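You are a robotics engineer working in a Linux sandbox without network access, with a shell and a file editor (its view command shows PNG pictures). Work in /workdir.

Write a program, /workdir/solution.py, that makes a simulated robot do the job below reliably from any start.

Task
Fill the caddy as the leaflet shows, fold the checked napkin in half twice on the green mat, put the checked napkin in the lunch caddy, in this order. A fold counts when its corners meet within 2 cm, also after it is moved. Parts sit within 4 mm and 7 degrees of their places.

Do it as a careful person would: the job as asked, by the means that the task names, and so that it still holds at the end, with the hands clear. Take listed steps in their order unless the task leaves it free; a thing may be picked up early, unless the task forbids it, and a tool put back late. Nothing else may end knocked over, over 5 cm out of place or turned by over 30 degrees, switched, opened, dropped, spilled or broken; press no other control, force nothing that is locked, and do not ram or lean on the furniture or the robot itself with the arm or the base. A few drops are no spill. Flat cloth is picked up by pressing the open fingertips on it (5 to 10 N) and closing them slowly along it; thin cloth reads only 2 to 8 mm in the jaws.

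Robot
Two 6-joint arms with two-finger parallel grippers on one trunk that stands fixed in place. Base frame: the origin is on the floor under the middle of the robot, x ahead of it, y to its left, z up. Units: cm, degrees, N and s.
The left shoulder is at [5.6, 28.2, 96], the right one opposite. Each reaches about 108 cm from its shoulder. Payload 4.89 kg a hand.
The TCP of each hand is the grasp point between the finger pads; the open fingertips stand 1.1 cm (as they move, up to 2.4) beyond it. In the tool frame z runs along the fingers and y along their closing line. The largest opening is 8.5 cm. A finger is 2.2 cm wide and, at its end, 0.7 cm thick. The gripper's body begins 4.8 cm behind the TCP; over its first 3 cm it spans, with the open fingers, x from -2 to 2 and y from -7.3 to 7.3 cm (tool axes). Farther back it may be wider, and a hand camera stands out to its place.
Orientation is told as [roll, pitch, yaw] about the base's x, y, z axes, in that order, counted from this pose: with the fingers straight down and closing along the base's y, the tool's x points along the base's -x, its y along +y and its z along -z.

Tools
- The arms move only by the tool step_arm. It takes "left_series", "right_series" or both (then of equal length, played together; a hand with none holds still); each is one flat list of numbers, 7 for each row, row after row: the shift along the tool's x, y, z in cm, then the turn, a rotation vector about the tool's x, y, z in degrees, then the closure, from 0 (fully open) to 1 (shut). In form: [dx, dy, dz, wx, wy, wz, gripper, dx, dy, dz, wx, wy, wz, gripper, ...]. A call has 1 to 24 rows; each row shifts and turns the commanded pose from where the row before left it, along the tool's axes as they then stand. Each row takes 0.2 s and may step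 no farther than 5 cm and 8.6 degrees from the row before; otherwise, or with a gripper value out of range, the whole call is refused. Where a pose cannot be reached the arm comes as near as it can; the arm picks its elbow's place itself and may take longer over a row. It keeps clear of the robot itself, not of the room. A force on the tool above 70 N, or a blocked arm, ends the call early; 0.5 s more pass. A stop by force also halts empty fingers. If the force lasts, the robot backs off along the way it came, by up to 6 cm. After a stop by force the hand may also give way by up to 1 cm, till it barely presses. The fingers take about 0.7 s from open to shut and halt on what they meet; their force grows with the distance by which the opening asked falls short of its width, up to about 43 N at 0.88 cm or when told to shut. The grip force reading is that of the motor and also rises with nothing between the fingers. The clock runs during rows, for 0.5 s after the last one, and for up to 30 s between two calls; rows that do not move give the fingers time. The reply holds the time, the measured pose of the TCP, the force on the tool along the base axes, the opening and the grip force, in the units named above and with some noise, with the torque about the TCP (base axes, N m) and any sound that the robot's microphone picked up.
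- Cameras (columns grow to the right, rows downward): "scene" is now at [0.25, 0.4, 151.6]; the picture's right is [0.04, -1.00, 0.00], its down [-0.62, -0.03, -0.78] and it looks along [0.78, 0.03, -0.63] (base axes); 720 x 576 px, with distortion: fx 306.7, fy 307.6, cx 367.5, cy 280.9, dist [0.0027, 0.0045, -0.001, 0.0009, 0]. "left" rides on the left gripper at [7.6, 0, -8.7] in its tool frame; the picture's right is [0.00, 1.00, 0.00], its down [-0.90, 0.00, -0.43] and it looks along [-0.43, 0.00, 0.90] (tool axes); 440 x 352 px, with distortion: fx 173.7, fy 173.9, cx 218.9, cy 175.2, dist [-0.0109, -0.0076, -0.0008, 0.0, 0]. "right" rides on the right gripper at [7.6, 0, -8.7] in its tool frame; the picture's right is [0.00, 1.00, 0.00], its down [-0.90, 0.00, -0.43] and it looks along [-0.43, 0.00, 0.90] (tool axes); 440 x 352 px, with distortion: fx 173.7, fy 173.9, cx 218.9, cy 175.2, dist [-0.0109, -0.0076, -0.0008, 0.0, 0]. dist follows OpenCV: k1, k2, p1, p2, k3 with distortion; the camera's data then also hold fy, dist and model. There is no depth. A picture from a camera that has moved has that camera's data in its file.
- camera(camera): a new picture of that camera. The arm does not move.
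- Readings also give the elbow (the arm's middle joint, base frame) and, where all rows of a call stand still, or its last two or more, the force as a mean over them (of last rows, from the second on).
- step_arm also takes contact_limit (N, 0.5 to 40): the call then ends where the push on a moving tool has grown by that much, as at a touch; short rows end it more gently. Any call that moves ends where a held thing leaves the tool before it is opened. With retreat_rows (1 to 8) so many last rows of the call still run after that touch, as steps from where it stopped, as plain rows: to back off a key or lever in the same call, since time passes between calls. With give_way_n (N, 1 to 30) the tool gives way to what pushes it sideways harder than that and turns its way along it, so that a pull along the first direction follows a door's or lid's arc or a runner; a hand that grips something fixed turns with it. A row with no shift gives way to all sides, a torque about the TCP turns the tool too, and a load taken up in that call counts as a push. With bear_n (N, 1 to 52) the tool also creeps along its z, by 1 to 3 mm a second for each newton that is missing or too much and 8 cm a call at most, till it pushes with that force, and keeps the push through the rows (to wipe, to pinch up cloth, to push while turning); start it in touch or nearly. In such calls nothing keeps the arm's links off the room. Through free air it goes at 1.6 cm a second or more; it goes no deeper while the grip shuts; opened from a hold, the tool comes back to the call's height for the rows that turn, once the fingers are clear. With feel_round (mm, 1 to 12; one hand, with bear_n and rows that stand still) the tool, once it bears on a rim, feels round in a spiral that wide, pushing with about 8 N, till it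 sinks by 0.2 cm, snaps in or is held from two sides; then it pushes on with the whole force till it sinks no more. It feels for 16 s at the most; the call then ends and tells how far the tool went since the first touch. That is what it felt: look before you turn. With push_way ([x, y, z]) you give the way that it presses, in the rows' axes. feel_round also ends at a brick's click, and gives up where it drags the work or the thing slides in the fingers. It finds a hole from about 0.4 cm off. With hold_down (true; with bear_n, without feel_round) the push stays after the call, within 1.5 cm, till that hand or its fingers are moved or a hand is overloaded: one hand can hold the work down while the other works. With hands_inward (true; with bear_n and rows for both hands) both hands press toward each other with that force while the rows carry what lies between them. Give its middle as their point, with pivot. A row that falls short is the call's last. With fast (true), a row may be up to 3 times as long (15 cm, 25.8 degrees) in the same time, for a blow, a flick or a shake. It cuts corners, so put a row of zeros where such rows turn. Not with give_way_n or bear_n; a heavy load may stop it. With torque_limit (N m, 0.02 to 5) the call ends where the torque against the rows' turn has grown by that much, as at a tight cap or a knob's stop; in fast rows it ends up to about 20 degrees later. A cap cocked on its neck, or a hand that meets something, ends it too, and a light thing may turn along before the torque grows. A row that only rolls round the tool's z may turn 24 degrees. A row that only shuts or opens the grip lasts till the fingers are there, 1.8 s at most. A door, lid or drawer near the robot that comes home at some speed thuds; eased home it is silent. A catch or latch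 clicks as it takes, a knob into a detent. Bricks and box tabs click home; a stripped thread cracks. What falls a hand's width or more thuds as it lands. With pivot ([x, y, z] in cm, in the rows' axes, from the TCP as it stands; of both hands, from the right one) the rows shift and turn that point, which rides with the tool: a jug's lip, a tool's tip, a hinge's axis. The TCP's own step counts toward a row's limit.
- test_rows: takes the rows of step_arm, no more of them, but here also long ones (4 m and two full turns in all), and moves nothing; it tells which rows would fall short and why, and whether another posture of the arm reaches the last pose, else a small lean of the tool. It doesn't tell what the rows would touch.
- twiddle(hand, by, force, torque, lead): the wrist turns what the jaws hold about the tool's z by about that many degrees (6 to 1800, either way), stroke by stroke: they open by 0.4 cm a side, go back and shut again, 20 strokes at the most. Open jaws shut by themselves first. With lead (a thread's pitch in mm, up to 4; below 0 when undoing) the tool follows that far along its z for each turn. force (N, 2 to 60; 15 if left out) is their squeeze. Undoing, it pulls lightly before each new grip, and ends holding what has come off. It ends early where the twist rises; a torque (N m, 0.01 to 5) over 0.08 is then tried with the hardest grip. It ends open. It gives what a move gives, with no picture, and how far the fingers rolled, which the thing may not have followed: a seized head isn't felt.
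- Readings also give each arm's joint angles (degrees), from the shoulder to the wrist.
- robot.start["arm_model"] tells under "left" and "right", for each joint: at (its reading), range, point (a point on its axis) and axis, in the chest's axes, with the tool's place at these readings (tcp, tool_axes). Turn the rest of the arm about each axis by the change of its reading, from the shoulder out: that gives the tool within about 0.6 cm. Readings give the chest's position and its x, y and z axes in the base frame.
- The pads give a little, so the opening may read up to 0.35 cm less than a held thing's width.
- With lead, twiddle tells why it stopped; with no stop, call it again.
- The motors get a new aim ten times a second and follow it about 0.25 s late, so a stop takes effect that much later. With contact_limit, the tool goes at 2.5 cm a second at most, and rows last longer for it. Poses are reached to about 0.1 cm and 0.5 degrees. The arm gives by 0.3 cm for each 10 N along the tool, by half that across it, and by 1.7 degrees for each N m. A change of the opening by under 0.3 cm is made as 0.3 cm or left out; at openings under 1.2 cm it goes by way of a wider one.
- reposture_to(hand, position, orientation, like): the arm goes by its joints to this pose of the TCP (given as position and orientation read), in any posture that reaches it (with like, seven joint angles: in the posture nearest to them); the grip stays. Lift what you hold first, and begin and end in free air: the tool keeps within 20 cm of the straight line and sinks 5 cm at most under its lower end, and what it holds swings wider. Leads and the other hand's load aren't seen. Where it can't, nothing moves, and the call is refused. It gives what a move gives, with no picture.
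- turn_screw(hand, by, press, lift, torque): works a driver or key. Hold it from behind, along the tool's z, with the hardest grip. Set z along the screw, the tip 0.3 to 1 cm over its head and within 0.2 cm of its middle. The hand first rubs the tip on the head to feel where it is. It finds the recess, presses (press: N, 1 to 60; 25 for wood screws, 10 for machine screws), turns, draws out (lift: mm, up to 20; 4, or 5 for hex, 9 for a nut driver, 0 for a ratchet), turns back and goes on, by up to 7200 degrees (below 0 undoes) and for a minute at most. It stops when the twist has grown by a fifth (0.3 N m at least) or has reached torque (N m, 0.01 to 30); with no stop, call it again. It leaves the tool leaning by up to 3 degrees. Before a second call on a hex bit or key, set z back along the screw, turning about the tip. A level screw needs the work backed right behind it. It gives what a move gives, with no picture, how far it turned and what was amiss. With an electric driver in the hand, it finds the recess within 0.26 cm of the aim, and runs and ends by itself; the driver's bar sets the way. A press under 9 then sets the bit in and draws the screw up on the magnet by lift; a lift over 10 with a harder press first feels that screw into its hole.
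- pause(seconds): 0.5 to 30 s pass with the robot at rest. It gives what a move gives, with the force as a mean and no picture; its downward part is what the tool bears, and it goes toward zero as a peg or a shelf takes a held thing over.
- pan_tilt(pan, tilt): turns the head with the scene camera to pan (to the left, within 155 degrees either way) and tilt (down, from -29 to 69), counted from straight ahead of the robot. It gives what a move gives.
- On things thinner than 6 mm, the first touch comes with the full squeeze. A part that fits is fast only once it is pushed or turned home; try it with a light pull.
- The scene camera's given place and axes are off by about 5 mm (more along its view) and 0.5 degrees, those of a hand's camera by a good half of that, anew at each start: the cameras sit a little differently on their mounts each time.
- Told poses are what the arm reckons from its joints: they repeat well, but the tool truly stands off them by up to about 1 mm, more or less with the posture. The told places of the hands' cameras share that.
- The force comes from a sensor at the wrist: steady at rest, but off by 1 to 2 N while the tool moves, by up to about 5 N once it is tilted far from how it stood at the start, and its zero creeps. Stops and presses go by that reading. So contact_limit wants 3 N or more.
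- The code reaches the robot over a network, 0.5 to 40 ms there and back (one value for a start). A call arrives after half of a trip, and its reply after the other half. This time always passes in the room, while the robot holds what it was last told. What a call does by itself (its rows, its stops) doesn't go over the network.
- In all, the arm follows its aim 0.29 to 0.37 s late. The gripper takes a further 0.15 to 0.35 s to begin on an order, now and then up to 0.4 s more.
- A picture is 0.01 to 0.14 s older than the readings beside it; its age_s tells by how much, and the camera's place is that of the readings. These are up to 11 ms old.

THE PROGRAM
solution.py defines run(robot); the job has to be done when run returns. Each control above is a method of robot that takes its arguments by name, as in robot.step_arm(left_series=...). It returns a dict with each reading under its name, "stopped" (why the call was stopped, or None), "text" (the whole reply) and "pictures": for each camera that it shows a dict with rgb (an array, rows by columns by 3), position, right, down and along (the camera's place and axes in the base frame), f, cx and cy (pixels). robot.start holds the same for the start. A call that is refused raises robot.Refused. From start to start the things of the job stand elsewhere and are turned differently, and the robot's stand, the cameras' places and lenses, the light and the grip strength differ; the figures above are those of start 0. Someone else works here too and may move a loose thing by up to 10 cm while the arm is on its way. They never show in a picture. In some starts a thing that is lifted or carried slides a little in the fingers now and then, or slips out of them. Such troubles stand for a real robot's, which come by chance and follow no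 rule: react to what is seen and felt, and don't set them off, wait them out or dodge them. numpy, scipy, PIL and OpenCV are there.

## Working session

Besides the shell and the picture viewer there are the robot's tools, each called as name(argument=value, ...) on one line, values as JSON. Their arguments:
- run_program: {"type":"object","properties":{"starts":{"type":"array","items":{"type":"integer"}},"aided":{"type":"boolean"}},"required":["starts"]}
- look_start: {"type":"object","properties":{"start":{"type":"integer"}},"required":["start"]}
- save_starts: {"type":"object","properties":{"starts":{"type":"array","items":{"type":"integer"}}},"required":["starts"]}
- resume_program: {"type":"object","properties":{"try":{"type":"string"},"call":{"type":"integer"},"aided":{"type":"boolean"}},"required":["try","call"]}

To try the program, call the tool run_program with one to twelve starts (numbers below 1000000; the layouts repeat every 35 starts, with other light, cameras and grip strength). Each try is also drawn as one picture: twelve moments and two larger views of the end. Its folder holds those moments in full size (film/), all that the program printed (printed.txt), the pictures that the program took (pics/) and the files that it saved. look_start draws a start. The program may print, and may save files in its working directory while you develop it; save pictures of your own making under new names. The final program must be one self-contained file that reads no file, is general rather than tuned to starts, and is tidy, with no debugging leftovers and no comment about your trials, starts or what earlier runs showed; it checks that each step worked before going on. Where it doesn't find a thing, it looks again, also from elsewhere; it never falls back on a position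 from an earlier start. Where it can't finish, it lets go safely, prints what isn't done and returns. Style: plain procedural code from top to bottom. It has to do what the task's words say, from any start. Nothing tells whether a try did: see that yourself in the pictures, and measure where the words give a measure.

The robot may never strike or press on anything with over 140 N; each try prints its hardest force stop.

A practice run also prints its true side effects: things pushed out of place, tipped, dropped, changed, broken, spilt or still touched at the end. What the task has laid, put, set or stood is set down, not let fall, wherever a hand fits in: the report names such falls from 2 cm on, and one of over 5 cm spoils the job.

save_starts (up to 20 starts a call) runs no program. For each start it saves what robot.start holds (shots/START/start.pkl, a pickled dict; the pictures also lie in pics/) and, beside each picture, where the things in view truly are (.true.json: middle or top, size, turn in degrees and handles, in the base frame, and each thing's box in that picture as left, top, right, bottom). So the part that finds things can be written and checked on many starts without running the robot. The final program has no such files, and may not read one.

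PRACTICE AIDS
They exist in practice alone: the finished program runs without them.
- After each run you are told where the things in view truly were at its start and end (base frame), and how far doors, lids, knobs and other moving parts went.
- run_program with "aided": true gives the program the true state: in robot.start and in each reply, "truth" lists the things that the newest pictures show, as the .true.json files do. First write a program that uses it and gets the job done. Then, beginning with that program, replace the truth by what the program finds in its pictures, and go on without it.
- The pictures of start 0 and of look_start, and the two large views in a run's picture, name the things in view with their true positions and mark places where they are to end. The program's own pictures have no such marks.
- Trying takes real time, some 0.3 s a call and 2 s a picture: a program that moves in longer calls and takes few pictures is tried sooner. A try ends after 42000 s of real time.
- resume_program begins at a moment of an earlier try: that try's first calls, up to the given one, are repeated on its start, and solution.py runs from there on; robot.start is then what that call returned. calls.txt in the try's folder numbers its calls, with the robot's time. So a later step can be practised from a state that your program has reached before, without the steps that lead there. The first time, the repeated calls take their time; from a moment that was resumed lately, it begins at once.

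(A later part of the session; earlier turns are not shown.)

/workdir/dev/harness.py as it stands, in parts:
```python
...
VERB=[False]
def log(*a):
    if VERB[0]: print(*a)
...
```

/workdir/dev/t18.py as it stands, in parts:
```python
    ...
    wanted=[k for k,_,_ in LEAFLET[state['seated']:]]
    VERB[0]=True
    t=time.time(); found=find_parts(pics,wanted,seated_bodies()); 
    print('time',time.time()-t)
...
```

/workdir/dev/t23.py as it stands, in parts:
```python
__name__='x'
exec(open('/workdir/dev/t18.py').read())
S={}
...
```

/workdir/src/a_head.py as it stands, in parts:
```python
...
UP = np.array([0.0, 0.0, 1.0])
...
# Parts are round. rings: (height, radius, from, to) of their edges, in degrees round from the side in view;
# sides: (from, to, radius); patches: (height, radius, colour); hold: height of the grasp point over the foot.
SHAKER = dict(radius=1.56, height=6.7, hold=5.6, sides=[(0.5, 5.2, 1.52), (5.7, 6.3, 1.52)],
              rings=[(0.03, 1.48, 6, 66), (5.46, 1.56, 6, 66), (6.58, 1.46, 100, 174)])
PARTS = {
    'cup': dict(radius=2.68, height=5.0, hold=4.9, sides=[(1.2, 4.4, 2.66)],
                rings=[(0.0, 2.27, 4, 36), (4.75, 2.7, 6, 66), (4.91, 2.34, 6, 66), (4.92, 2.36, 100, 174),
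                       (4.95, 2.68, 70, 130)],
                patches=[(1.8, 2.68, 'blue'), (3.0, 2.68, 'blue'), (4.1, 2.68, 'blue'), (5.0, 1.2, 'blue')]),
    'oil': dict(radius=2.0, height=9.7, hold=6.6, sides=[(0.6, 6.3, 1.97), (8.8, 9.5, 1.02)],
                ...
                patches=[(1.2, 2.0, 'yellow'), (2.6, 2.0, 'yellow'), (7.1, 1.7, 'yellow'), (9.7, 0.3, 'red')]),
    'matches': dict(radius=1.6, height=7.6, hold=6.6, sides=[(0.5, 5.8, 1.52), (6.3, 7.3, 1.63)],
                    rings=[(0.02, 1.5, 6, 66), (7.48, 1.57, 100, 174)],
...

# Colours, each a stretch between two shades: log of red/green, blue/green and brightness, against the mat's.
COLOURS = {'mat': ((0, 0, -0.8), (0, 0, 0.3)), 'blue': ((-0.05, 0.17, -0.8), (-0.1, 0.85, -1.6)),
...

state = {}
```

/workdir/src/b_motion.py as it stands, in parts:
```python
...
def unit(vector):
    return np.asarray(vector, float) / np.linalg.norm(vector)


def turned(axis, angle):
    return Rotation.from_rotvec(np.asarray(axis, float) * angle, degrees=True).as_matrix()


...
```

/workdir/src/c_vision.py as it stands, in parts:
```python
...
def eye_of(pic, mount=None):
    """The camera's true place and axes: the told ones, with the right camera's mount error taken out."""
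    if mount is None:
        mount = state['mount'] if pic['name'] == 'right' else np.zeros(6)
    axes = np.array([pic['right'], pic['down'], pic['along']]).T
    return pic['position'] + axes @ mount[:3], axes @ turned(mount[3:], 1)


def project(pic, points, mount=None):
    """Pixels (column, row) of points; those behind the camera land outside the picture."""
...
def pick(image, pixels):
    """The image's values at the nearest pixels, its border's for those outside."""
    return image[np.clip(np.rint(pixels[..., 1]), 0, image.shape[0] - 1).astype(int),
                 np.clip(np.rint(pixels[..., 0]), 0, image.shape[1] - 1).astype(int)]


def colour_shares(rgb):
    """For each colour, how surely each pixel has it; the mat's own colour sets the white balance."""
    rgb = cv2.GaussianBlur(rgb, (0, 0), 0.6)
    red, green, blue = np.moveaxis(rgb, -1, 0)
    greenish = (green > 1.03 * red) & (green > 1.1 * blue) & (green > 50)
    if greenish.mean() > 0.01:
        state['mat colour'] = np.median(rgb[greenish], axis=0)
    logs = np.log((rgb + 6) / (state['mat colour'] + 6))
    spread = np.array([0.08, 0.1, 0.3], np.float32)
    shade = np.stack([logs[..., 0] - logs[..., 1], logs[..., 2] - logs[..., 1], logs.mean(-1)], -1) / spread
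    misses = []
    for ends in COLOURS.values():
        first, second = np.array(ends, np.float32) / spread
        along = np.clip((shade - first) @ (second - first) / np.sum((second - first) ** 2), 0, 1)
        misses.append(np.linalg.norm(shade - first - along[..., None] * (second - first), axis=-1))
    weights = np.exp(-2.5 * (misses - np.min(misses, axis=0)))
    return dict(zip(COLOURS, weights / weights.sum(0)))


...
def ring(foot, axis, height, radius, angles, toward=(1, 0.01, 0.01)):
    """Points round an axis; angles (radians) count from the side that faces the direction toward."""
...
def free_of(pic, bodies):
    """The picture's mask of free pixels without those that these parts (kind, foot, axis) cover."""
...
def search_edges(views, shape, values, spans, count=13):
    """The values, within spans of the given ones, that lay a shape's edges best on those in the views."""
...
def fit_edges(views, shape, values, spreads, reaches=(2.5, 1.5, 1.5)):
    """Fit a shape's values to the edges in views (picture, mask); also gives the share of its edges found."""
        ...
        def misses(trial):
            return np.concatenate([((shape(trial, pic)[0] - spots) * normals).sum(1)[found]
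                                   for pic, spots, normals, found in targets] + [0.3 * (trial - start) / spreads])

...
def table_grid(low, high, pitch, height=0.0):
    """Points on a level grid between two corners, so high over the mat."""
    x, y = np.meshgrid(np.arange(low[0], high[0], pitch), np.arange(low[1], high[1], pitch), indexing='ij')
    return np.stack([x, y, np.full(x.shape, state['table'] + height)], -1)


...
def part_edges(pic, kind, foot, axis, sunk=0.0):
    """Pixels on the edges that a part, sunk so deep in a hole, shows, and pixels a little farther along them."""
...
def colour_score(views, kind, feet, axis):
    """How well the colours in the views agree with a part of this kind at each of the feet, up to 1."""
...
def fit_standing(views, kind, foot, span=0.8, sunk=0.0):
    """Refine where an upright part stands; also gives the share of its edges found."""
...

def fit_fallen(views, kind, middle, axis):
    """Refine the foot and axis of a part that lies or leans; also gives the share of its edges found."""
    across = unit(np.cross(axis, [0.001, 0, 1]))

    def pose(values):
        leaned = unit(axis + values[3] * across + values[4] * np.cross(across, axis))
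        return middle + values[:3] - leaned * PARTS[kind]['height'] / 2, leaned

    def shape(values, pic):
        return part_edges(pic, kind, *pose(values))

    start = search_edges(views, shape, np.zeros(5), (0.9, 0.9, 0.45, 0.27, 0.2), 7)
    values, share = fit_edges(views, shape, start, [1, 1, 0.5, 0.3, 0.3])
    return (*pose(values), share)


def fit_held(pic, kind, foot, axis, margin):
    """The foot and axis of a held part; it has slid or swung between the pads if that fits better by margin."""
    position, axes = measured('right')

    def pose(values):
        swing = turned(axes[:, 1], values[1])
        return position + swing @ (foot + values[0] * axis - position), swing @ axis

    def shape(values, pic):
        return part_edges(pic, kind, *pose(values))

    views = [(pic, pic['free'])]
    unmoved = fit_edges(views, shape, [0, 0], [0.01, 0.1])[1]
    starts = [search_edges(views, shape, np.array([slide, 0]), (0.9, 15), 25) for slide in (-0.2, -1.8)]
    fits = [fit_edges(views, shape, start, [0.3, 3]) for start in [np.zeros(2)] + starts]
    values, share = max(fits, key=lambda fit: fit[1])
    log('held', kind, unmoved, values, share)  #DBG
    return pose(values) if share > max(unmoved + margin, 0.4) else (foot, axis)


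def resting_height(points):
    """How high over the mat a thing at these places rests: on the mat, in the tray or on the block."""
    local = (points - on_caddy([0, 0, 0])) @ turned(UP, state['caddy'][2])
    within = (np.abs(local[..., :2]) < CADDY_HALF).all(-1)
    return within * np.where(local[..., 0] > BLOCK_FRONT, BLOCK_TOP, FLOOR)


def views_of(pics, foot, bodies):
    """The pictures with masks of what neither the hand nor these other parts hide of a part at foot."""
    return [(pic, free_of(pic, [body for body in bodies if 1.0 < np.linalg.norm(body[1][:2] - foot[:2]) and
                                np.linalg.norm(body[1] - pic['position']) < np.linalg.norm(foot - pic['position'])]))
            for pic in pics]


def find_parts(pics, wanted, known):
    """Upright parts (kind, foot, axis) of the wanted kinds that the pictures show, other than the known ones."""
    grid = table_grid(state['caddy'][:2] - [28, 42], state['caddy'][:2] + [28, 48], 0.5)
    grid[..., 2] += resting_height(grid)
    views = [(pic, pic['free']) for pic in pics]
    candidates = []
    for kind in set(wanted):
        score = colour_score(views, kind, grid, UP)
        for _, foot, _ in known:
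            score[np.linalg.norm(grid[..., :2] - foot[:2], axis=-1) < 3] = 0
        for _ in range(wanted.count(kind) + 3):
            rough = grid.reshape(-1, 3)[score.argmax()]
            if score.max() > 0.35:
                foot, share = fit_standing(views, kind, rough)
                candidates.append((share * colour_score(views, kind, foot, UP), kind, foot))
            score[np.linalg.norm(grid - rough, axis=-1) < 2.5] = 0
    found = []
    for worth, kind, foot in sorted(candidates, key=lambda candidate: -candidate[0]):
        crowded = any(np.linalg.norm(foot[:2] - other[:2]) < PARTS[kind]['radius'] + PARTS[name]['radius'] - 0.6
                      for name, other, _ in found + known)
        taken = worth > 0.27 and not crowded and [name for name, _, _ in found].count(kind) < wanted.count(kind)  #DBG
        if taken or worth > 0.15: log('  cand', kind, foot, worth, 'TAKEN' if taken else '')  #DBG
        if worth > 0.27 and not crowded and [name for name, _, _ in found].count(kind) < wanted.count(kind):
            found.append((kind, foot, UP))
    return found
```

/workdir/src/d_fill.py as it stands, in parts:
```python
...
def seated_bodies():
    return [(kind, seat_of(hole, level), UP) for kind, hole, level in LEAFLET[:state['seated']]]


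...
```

```bash
cd /workdir && python - <<'E'
s=open('src/a_head.py').read()
a=s.index('# Colours, each'); b=s.index('state = {}')
s=s[:a]+'''# Colours, each a line through shades: log of red/green, blue/green and brightness, against the mat's.
COLOURS = {'mat': ((0, 0, -0.8), (0, 0, 0.3)),
           'wood': ((0.25, -0.04, 0.45), (0.55, -0.35, 0.0)),
           'red': ((0.6, 0.17, 0.1), (1.3, 0.05, -0.5)),
           'grey': ((0.15, 0.09, -0.5), (0.25, 0.2, 0.7)),
           'blue': ((-0.05, 0.17, -0.8), (-0.1, 0.85, -1.6), (-0.2, 0.7, -0.4), (0.38, 0.35, -0.9)),
           'black': ((0.07, -0.05, -2.2), (0.07, -0.05, -1.2), (0.25, 0.21, -0.6), (0.43, 0.0, -1.4)),
           'green': ((-0.13, -0.17, -0.9), (-0.3, -0.45, -1.2), (-0.14, -0.24, -0.2)),
           'yellow': ((0.1, -0.25, -0.8), (0.45, -1.3, -0.5), (0.28, -0.5, 0.3)),
           'orange': ((0.68, -0.3, -0.8), (1.05, -0.8, -0.6), (0.68, -0.2, 0.1))}

'''+s[b:]
s=s.replace("# sides: (from, to, radius); patches: (height, radius, colour); hold: height of the grasp point over the foot.",
"# sides: (from, to, radius); patches: (height, radius, colour); hold: height of the grasp point over the foot;\n# seam: height at which a cap or lid begins.")
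s=s.replace("hold=5.6, sides","hold=5.6, seam=5.4, sides").replace("height=7.6, hold=6.6, sides","height=7.6, hold=6.6, seam=6.0, sides")
open('src/a_head.py','w').write(s)

s=open('src/c_vision.py').read()
s=s.replace('''    misses = []
    for ends in COLOURS.values():
        first, second = np.array(ends, np.float32) / spread
        along = np.clip((shade - first) @ (second - first) / np.sum((second - first) ** 2), 0, 1)
        misses.append(np.linalg.norm(shade - first - along[..., None] * (second - first), axis=-1))
''','''    misses = np.full((len(COLOURS), *rgb.shape[:2]), np.inf, np.float32)
    for miss, line in zip(misses, COLOURS.values()):
        line = np.array(line, np.float32) / spread
        for first, step in zip(line, np.diff(line, axis=0)):
            along = np.clip((shade - first) @ step / (step @ step), 0, 1)
            np.minimum(miss, np.linalg.norm(shade - first - along[..., None] * step, axis=-1), out=miss)
''')
a=s.index('def fit_fallen'); b=s.index('def fit_held')
s=s[:a]+'''def seam_shows(views, kind, foot, axis):
    """From -1 to 1: how much more sharply a part's colour changes where its cap begins than at its other end."""
    part, sharpness = PARTS[kind], np.full(2, 1e-4)
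    if 'seam' not in part:
        return 0.0
    heights = part['seam'] + np.linspace(-0.7, 0.7, 29)
    for pic, free in views:
        toward = eye_of(pic)[0] - foot - axis * part['height'] / 2
        pixels = project(pic, [[ring(foot, axis, height, part['radius'], np.linspace(-0.7, 0.7, 15), toward)
                                for height in end] for end in (heights, part['height'] - heights)]).astype(np.float32)
        if pick(free, pixels).all():
            profiles = [cv2.remap(pic['rgb'], *end.transpose(2, 0, 1), cv2.INTER_CUBIC).mean(1) for end in pixels]
            bends = gaussian_filter1d(np.log(np.maximum(profiles, 0) + 6), 2, axis=1, order=2)[:, 5:-5]
            sharpness += np.linalg.norm(bends, axis=2).max(1) * np.linalg.norm(np.cross(toward, axis)) / (toward @ toward) * 20
    return (sharpness[0] - sharpness[1]) / sharpness.sum()


def fit_fallen(views, kind, middle, axis):
    """Refine the foot and axis of a part that lies or leans, either way round; also gives the share of edges found."""
    across, fits = unit(np.cross(axis, [0.001, 0, 1])), []
    for way in (axis, -axis):
        def pose(values):
            leaned = unit(way + values[3] * across + values[4] * np.cross(across, way))
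            return middle + values[:3] - leaned * PARTS[kind]['height'] / 2, leaned

        def shape(values, pic):
            return part_edges(pic, kind, *pose(values))

        start = search_edges(views, shape, np.zeros(5), (0.9, 0.9, 0.45, 0.27, 0.2), 7)
        values, share = fit_edges(views, shape, start, [1, 1, 0.5, 0.3, 0.3])
        fits.append((*pose(values), share))
    log('  fallen', kind, [(fit[0] + fit[1] * PARTS[kind]['height'] / 2, fit[1], fit[2], seam_shows(views, kind, *fit[:2])) for fit in fits])  #DBG
    return max(fits, key=lambda fit: fit[2] + 0.3 * seam_shows(views, kind, *fit[:2]))


'''+s[b:]
a=s.index('def find_parts')
s=s[:a]+'''def likely_poses(pics, kind, count, known, tilts):
    """Fits (worth, kind, foot, axis) of a kind of part, begun where its colours show best with one of these tilts."""
    part, fits = PARTS[kind], []
    grid = table_grid(state['caddy'][:2] - [24, 38], state['caddy'][:2] + [30, 50], 0.8 if any(tilts) else 0.5).reshape(-1, 3)
    grid[:, 2] += resting_height(grid)
    axes = np.array([turned(UP, yaw) @ turned([0, 1, 0], tilt) @ UP for tilt in tilts
                     for yaw in np.linspace(0, 360, max(round(18 * np.sin(np.radians(tilt))), 1), endpoint=False)])
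    rises = part['radius'] * np.hypot(axes[:, 0], axes[:, 1]) + part['height'] / 2 * np.abs(axes[:, 2])
    middles = grid + UP * rises[:, None, None]
    views = [(pic, free_of(pic, known)) for pic in pics]
    score = np.array([colour_score(views, kind, middle - axis * part['height'] / 2, axis) for middle, axis in zip(middles, axes)])
    for _ in range(count):
        turn, place = np.unravel_index(score.argmax(), score.shape)
        if score.max() < 0.3:
            break
        score[(np.abs(axes @ axes[turn]) > 0.8)[:, None] & (np.linalg.norm(grid - grid[place], axis=1) < 2.5)] = 0
        foot, axis = grid[place], axes[turn]
        clear = views_of(pics, foot, known)
        if axis[2] < 0.98:
            foot, axis, share = fit_fallen(clear, kind, middles[turn, place], axis)
        if axis[2] >= 0.98:
            (foot, share), axis = fit_standing(clear, kind, np.array([*foot[:2], state['table'] + resting_height(foot)])), UP
        fits.append((share * colour_score(clear, kind, foot, axis), kind, foot, axis))
    return fits


def middle_of(kind, foot, axis):
    return foot + axis * PARTS[kind]['height'] / 2


def lacking(wanted, bodies):
    """The wanted kinds of which there are too few among the bodies, once for each part."""
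    return [kind for index, kind in enumerate(wanted) if wanted[:index].count(kind) >= [body[0] for body in bodies].count(kind)]


def find_parts(pics, wanted, known, least):
    """Parts (kind, foot, axis) of the wanted kinds, other than the known ones: first those that plainly stand."""
    found = []
    for tilts, enough in (((0,), 0.42), ((0, 30, 60, 90, 180), least)):
        missing = lacking(wanted, found)
        fits = [fit for kind in set(missing) for fit in likely_poses(pics, kind, missing.count(kind) + 4, known + found, tilts)]
        for worth, *body in sorted(fits, key=lambda fit: -fit[0]):
            crowded = any(np.linalg.norm(middle_of(*body) - middle_of(*other)) <
                          PARTS[body[0]]['radius'] + PARTS[other[0]]['radius'] - 0.6 for other in found + known)
            taken = worth > enough and not crowded and body[0] in lacking(wanted, found)  #DBG
            if taken or worth > 0.15: log('  cand', body[0], middle_of(*body), body[2], round(worth, 2), 'TAKEN' if taken else '')  #DBG
            if worth > enough and not crowded and body[0] in lacking(wanted, found):
                found.append(tuple(body))
    return found
'''
open('src/c_vision.py','w').write(s)
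s=open('dev/t18.py').read()
s=s.replace("find_parts(pics,wanted,seated_bodies())","find_parts(pics,wanted,seated_bodies(),0.25)")
s=s.replace("    VERB[0]=True\n","    VERB[0]=True; log=lambda *a: (print(*a) if a[0]=='  cand' and (a[3][2]<1 or a[4]<0.5) else None)\n")
open('dev/t18.py','w').write(s)
E
python dev/t18.py 3 runs/028_start40[1235] runs/026_start43 2>&1 | cut -c1-120
```

```text
== runs/028_start401 0
  cand cup [ 79.09 -10.71  77.15] [0. 0. 1.] 0.41 
  cand matches [104.17 -29.17  77.85] [0. 0. 1.] 0.27 
  cand matches [110.92 -25.03  77.85] [0. 0. 1.] 0.21 
  cand salt [65.02  2.62 77.4 ] [0. 0. 1.] 0.2 
  cand dill [89.34 11.4  77.4 ] [0. 0. 1.] 0.2 
  cand cup [80.43  5.37 76.55] [0. 0. 1.] 0.18 
  cand matches [105.8  -27.84  77.85] [0. 0. 1.] 0.17 
  cand matches [95.25 -6.22 80.75] [0. 0. 1.] 0.17 
  cand salt [87.53  3.69 77.4 ] [0. 0. 1.] 0.16 
  cand cup [80.98  4.43 76.55] [0. 0. 1.] 0.16 
  cand pepper [57.19 27.18 77.4 ] [0. 0. 1.] 0.15 
  cand salt [ 99.71 -46.76  77.4 ] [0. 0. 1.] 0.15 
  cand salt [64.94  3.42 75.61] [-0.31 -0.95  0.06] 0.67 TAKEN
  cand dill [86.6  10.09 75.54] [-0.99 -0.08 -0.08] 0.56 TAKEN
  cand salt [64.55  3.45 75.9 ] [-0.51 -0.86  0.07] 0.31 
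  cand cup [ 78.96 -10.72  77.01] [ 0.82 -0.56 -0.14] 0.3 TAKEN
  cand oil [ 88.07 -38.49  75.98] [-0.89  0.41  0.19] 0.27 TAKEN
  cand cup [ 78.77 -11.12  77.57] [ 0.82  0.57 -0.08] 0.27 
  cand cup [ 79.81 -10.71  77.84] [-0.31 -0.06  0.95] 0.24 
  cand salt [65.08  3.8  77.15] [-0.2  -0.57 -0.8 ] 0.23 
  cand dill [83.9   8.29 75.91] [-0.58 -0.81 -0.11] 0.23 
  cand oil [ 86.91 -38.43  77.05] [ 0.74 -0.42  0.53] 0.22 
  cand cup [ 79.7  -10.8   77.42] [0.47 0.88 0.01] 0.22 
  cand oil [ 83.63 -39.03  75.93] [ 0.6   0.78 -0.17] 0.19 
  cand cup [ 78.55 -11.08  77.48] [0.23 0.04 0.97] 0.16 
  cand salt [65.8   6.06 77.26] [0.09 0.23 0.97] 0.15 
  cand dill [83.97  2.88 76.49] [ 0.84 -0.4   0.38] 0.15 
time 37.365341663360596
  true salt [64.9  3.4 75.6] 89 -> (np.float64(0.05), 87, -108)
  true pepper [84.8  1.3 75.6] 89 -> None
  true dill [87.6 10.2 75.6] 89 -> (np.float64(1.01), 95, -176)
  true oil [ 89.3 -39.   76. ] 90 -> (np.float64(1.33), 79, 156)
== runs/028_start402 0
  cand matches [ 68.03 -20.53  78.43] [0. 0. 1.] 0.33 
  cand matches [103.   -28.6   77.83] [0. 0. 1.] 0.32 
  cand dill [82.74 13.33 77.38] [0. 0. 1.] 0.3 
  cand matches [105.29 -28.39  77.83] [0. 0. 1.] 0.22 
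  cand matches [ 67.57 -16.89  78.43] [0. 0. 1.] 0.19 
  cand matches [95.17 -6.23 80.73] [0. 0. 1.] 0.19 
  cand pepper [57.29 15.11 77.38] [0. 0. 1.] 0.17 
  cand pepper [57.31 -9.48 77.38] [0. 0. 1.] 0.16 
  cand matches [ 67.81 -18.88  76.12] [ 0.14 -0.99  0.03] 0.63 TAKEN
  cand salt [67.81 -7.3  76.14] [-0.76 -0.65 -0.01] 0.47 TAKEN
  cand dill [82.86 13.37 75.3 ] [0.48 0.87 0.07] 0.35 TAKEN
  cand matches [ 68.03 -20.53  78.43] [0. 0. 1.] 0.32 
  cand dill [82.73 13.33 77.38] [0. 0. 1.] 0.32 
  cand salt [68.69 -6.71 77.79] [0.54 0.41 0.73] 0.24 
  cand dill [80.57 13.01 77.58] [-0.67  0.08  0.73] 0.23 
  cand salt [69.24 -7.31 77.73] [ 0.11  0.79 -0.6 ] 0.21 
  cand matches [104.17 -28.18  76.12] [-0.96 -0.27  0.06] 0.2 
  cand salt [70.07 -6.29 76.96] [ 0.66 -0.31  0.69] 0.15 
time 22.428896188735962
  true salt [67.7 -7.3 76.2] 89 -> (np.float64(0.12), 91, -140)
  true dill [84.  14.7 75.6] 89 -> (np.float64(1.78), 86, 61)
  true matches [ 67.7 -18.9  76.2] 89 -> (np.float64(0.14), 88, -82)
== runs/028_start403 0
  cand matches [102.81 -18.39  77.72] [0. 0. 1.] 0.29 
  cand matches [104.59 -18.08  77.72] [0. 0. 1.] 0.28 
  cand cup [67.34  2.89 77.02] [0. 0. 1.] 0.22 
  cand oil [77.41 -6.21 79.37] [0. 0. 1.] 0.21 
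  cand salt [74.55 14.83 77.27] [0. 0. 1.] 0.2 
  cand pepper [57.07 -1.36 77.27] [0. 0. 1.] 0.2 
  cand salt [ 99.6  -36.43  77.27] [0. 0. 1.] 0.17 
  cand matches [110.08 -16.04  77.72] [0. 0. 1.] 0.16 
  cand oil [79.85 -7.7  76.34] [ 0.8  -0.6   0.01] 0.61 TAKEN
  cand matches [101.68 -21.28  76.27] [ 0.95  0.31 -0.06] 0.51 TAKEN
  cand matches [ 71.63 -20.64  75.71] [-0.85  0.35 -0.39] 0.49 
  cand cup [67.39  3.03 77.14] [-0.71 -0.7  -0.09] 0.48 TAKEN
  cand matches [ 74.51 -20.33  75.69] [-0.44 -0.9   0.03] 0.45 
  cand matches [107.26 -23.73  75.27] [ 0.88  0.42 -0.22] 0.44 
  cand cup [67.07  3.27 78.02] [-0.52  0.08  0.85] 0.33 
  cand oil [77.44 22.72 76.57] [ 0.58  0.81 -0.  ] 0.3 
  cand matches [ 71.56 -20.86  76.56] [-0.65  0.66  0.38] 0.24 
  cand pepper [78.25 17.01 75.22] [-0.99 -0.08  0.08] 0.23 
  cand cup [67.68  3.18 77.12] [-0.97  0.2   0.09] 0.21 
  cand salt [74.95 15.86 77.84] [0.24 0.66 0.71] 0.21 
  cand salt [78.25 17.01 75.22] [-0.99 -0.08  0.08] 0.19 
  cand salt [76.26 13.64 75.04] [ 0.94 -0.27  0.22] 0.19 
  cand oil [76.61 -7.52 80.38] [-0.32 -0.34  0.89] 0.17 
time 38.32099103927612
  true salt [74.9 15.5 75.6] 89 -> None
  true pepper [87.2 11.4 75.6] 89 -> None
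  true matches [ 74.7 -20.4  75.6] 89 -> (np.float64(27.0), 93, 18)
  true oil [79.9 -7.9 76.6] 90 -> (np.float64(0.33), 89, -37)
  true cup [67.5  2.9 77.3] 90 -> (np.float64(0.23), 95, -135)
== runs/028_start405 0
  cand salt [ 77.41 -12.82  78.01] [0. 0. 1.] 0.43 TAKEN
  cand cup [ 81.25 -39.77  76.56] [0. 0. 1.] 0.42 TAKEN
  cand matches [104.6  -28.24  77.86] [0. 0. 1.] 0.25 
  cand matches [ 76.28 -37.29  77.86] [0. 0. 1.] 0.21 
  cand matches [105.51 -28.09  77.86] [0. 0. 1.] 0.19 
  cand matches [ 78.45 -36.32  75.96] [0.84 0.54 0.09] 0.69 TAKEN
  cand matches [ 78.33 -36.54  75.82] [-0.9  -0.42  0.13] 0.55 
  cand pepper [ 57.16 -17.77  75.2 ] [-0.    1.   -0.03] 0.45 TAKEN
  cand dill [69.88  2.21 75.87] [0.67 0.72 0.18] 0.4 TAKEN
  cand dill [69.47  2.3  77.05] [0.6  0.75 0.28] 0.35 
  cand pepper [76.46 -6.4  77.27] [-0.38 -0.73  0.57] 0.25 
  cand pepper [ 55.51 -19.86  76.94] [-0.65 -0.2   0.73] 0.23 
  cand matches [109.76 -33.79  75.26] [-0.88 -0.37 -0.3 ] 0.17 
time 22.754503965377808
  true pepper [76.2 -6.3 76.2] 89 -> (np.float64(22.25), 91, 90)
  true dill [69.7  2.2 75.6] 89 -> (np.float64(0.33), 80, 47)
  true matches [ 78.5 -36.5  75.6] 89 -> (np.float64(0.41), 85, 33)
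== runs/026_start43 1
  cand cup [ 85.3 -41.1  76.5] [0. 0. 1.] 0.49 TAKEN
  cand matches [111.06 -33.25  77.8 ] [0. 0. 1.] 0.22 
  cand matches [110.15 -33.24  77.8 ] [0. 0. 1.] 0.21 
  cand matches [ 98.93 -25.42  80.7 ] [0. 0. 1.] 0.21 
  cand salt [105.99 -51.99  77.35] [0. 0. 1.] 0.2 
  cand matches [ 93.29 -10.06  80.7 ] [0. 0. 1.] 0.19 
  cand pepper [62.44  3.42 77.35] [0. 0. 1.] 0.18 
  cand pepper [ 62.16 -23.05  77.35] [0. 0. 1.] 0.17 
  cand cup [ 74.   -41.79  76.5 ] [0. 0. 1.] 0.17 
  cand cup [ 88.97 -43.7   76.5 ] [0. 0. 1.] 0.17 
  cand salt [108.88 -53.18  77.35] [0. 0. 1.] 0.17 
  cand salt [92.06  8.29 77.35] [0. 0. 1.] 0.16 
  cand matches [115.83 -31.68  77.8 ] [0. 0. 1.] 0.16 
  cand cup [ 74.11 -42.5   77.75] [ 0.4   0.48 -0.78] 0.38 TAKEN
  cand matches [111.76 -38.9   75.2 ] [ 0.54  0.84 -0.09] 0.37 TAKEN
  cand cup [ 73.82 -42.26  76.67] [ 0.82 -0.53 -0.23] 0.32 
  cand cup [ 74.01 -41.27  76.75] [ 0.3  -0.95 -0.11] 0.25 
  cand cup [ 75.71 -43.27  76.8 ] [ 0.7  -0.16  0.7 ] 0.2 
  cand matches [107.36 -35.47  75.85] [-0.96  0.22  0.18] 0.18 
  cand cup [ 74.14 -42.05  78.14] [-0.17 -0.92 -0.36] 0.18 
time 18.872004747390747
  true matches [ 78.1 -44.   77.8] 0 -> (np.float64(34.15), 95, 57)
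  true cup [ 99.4 -10.8  77.1] 0 -> (np.float64(16.28), 0, 0)
  true cup [ 74.3 -42.2  77.1] 62 -> (np.float64(0.74), 141, 50)
```

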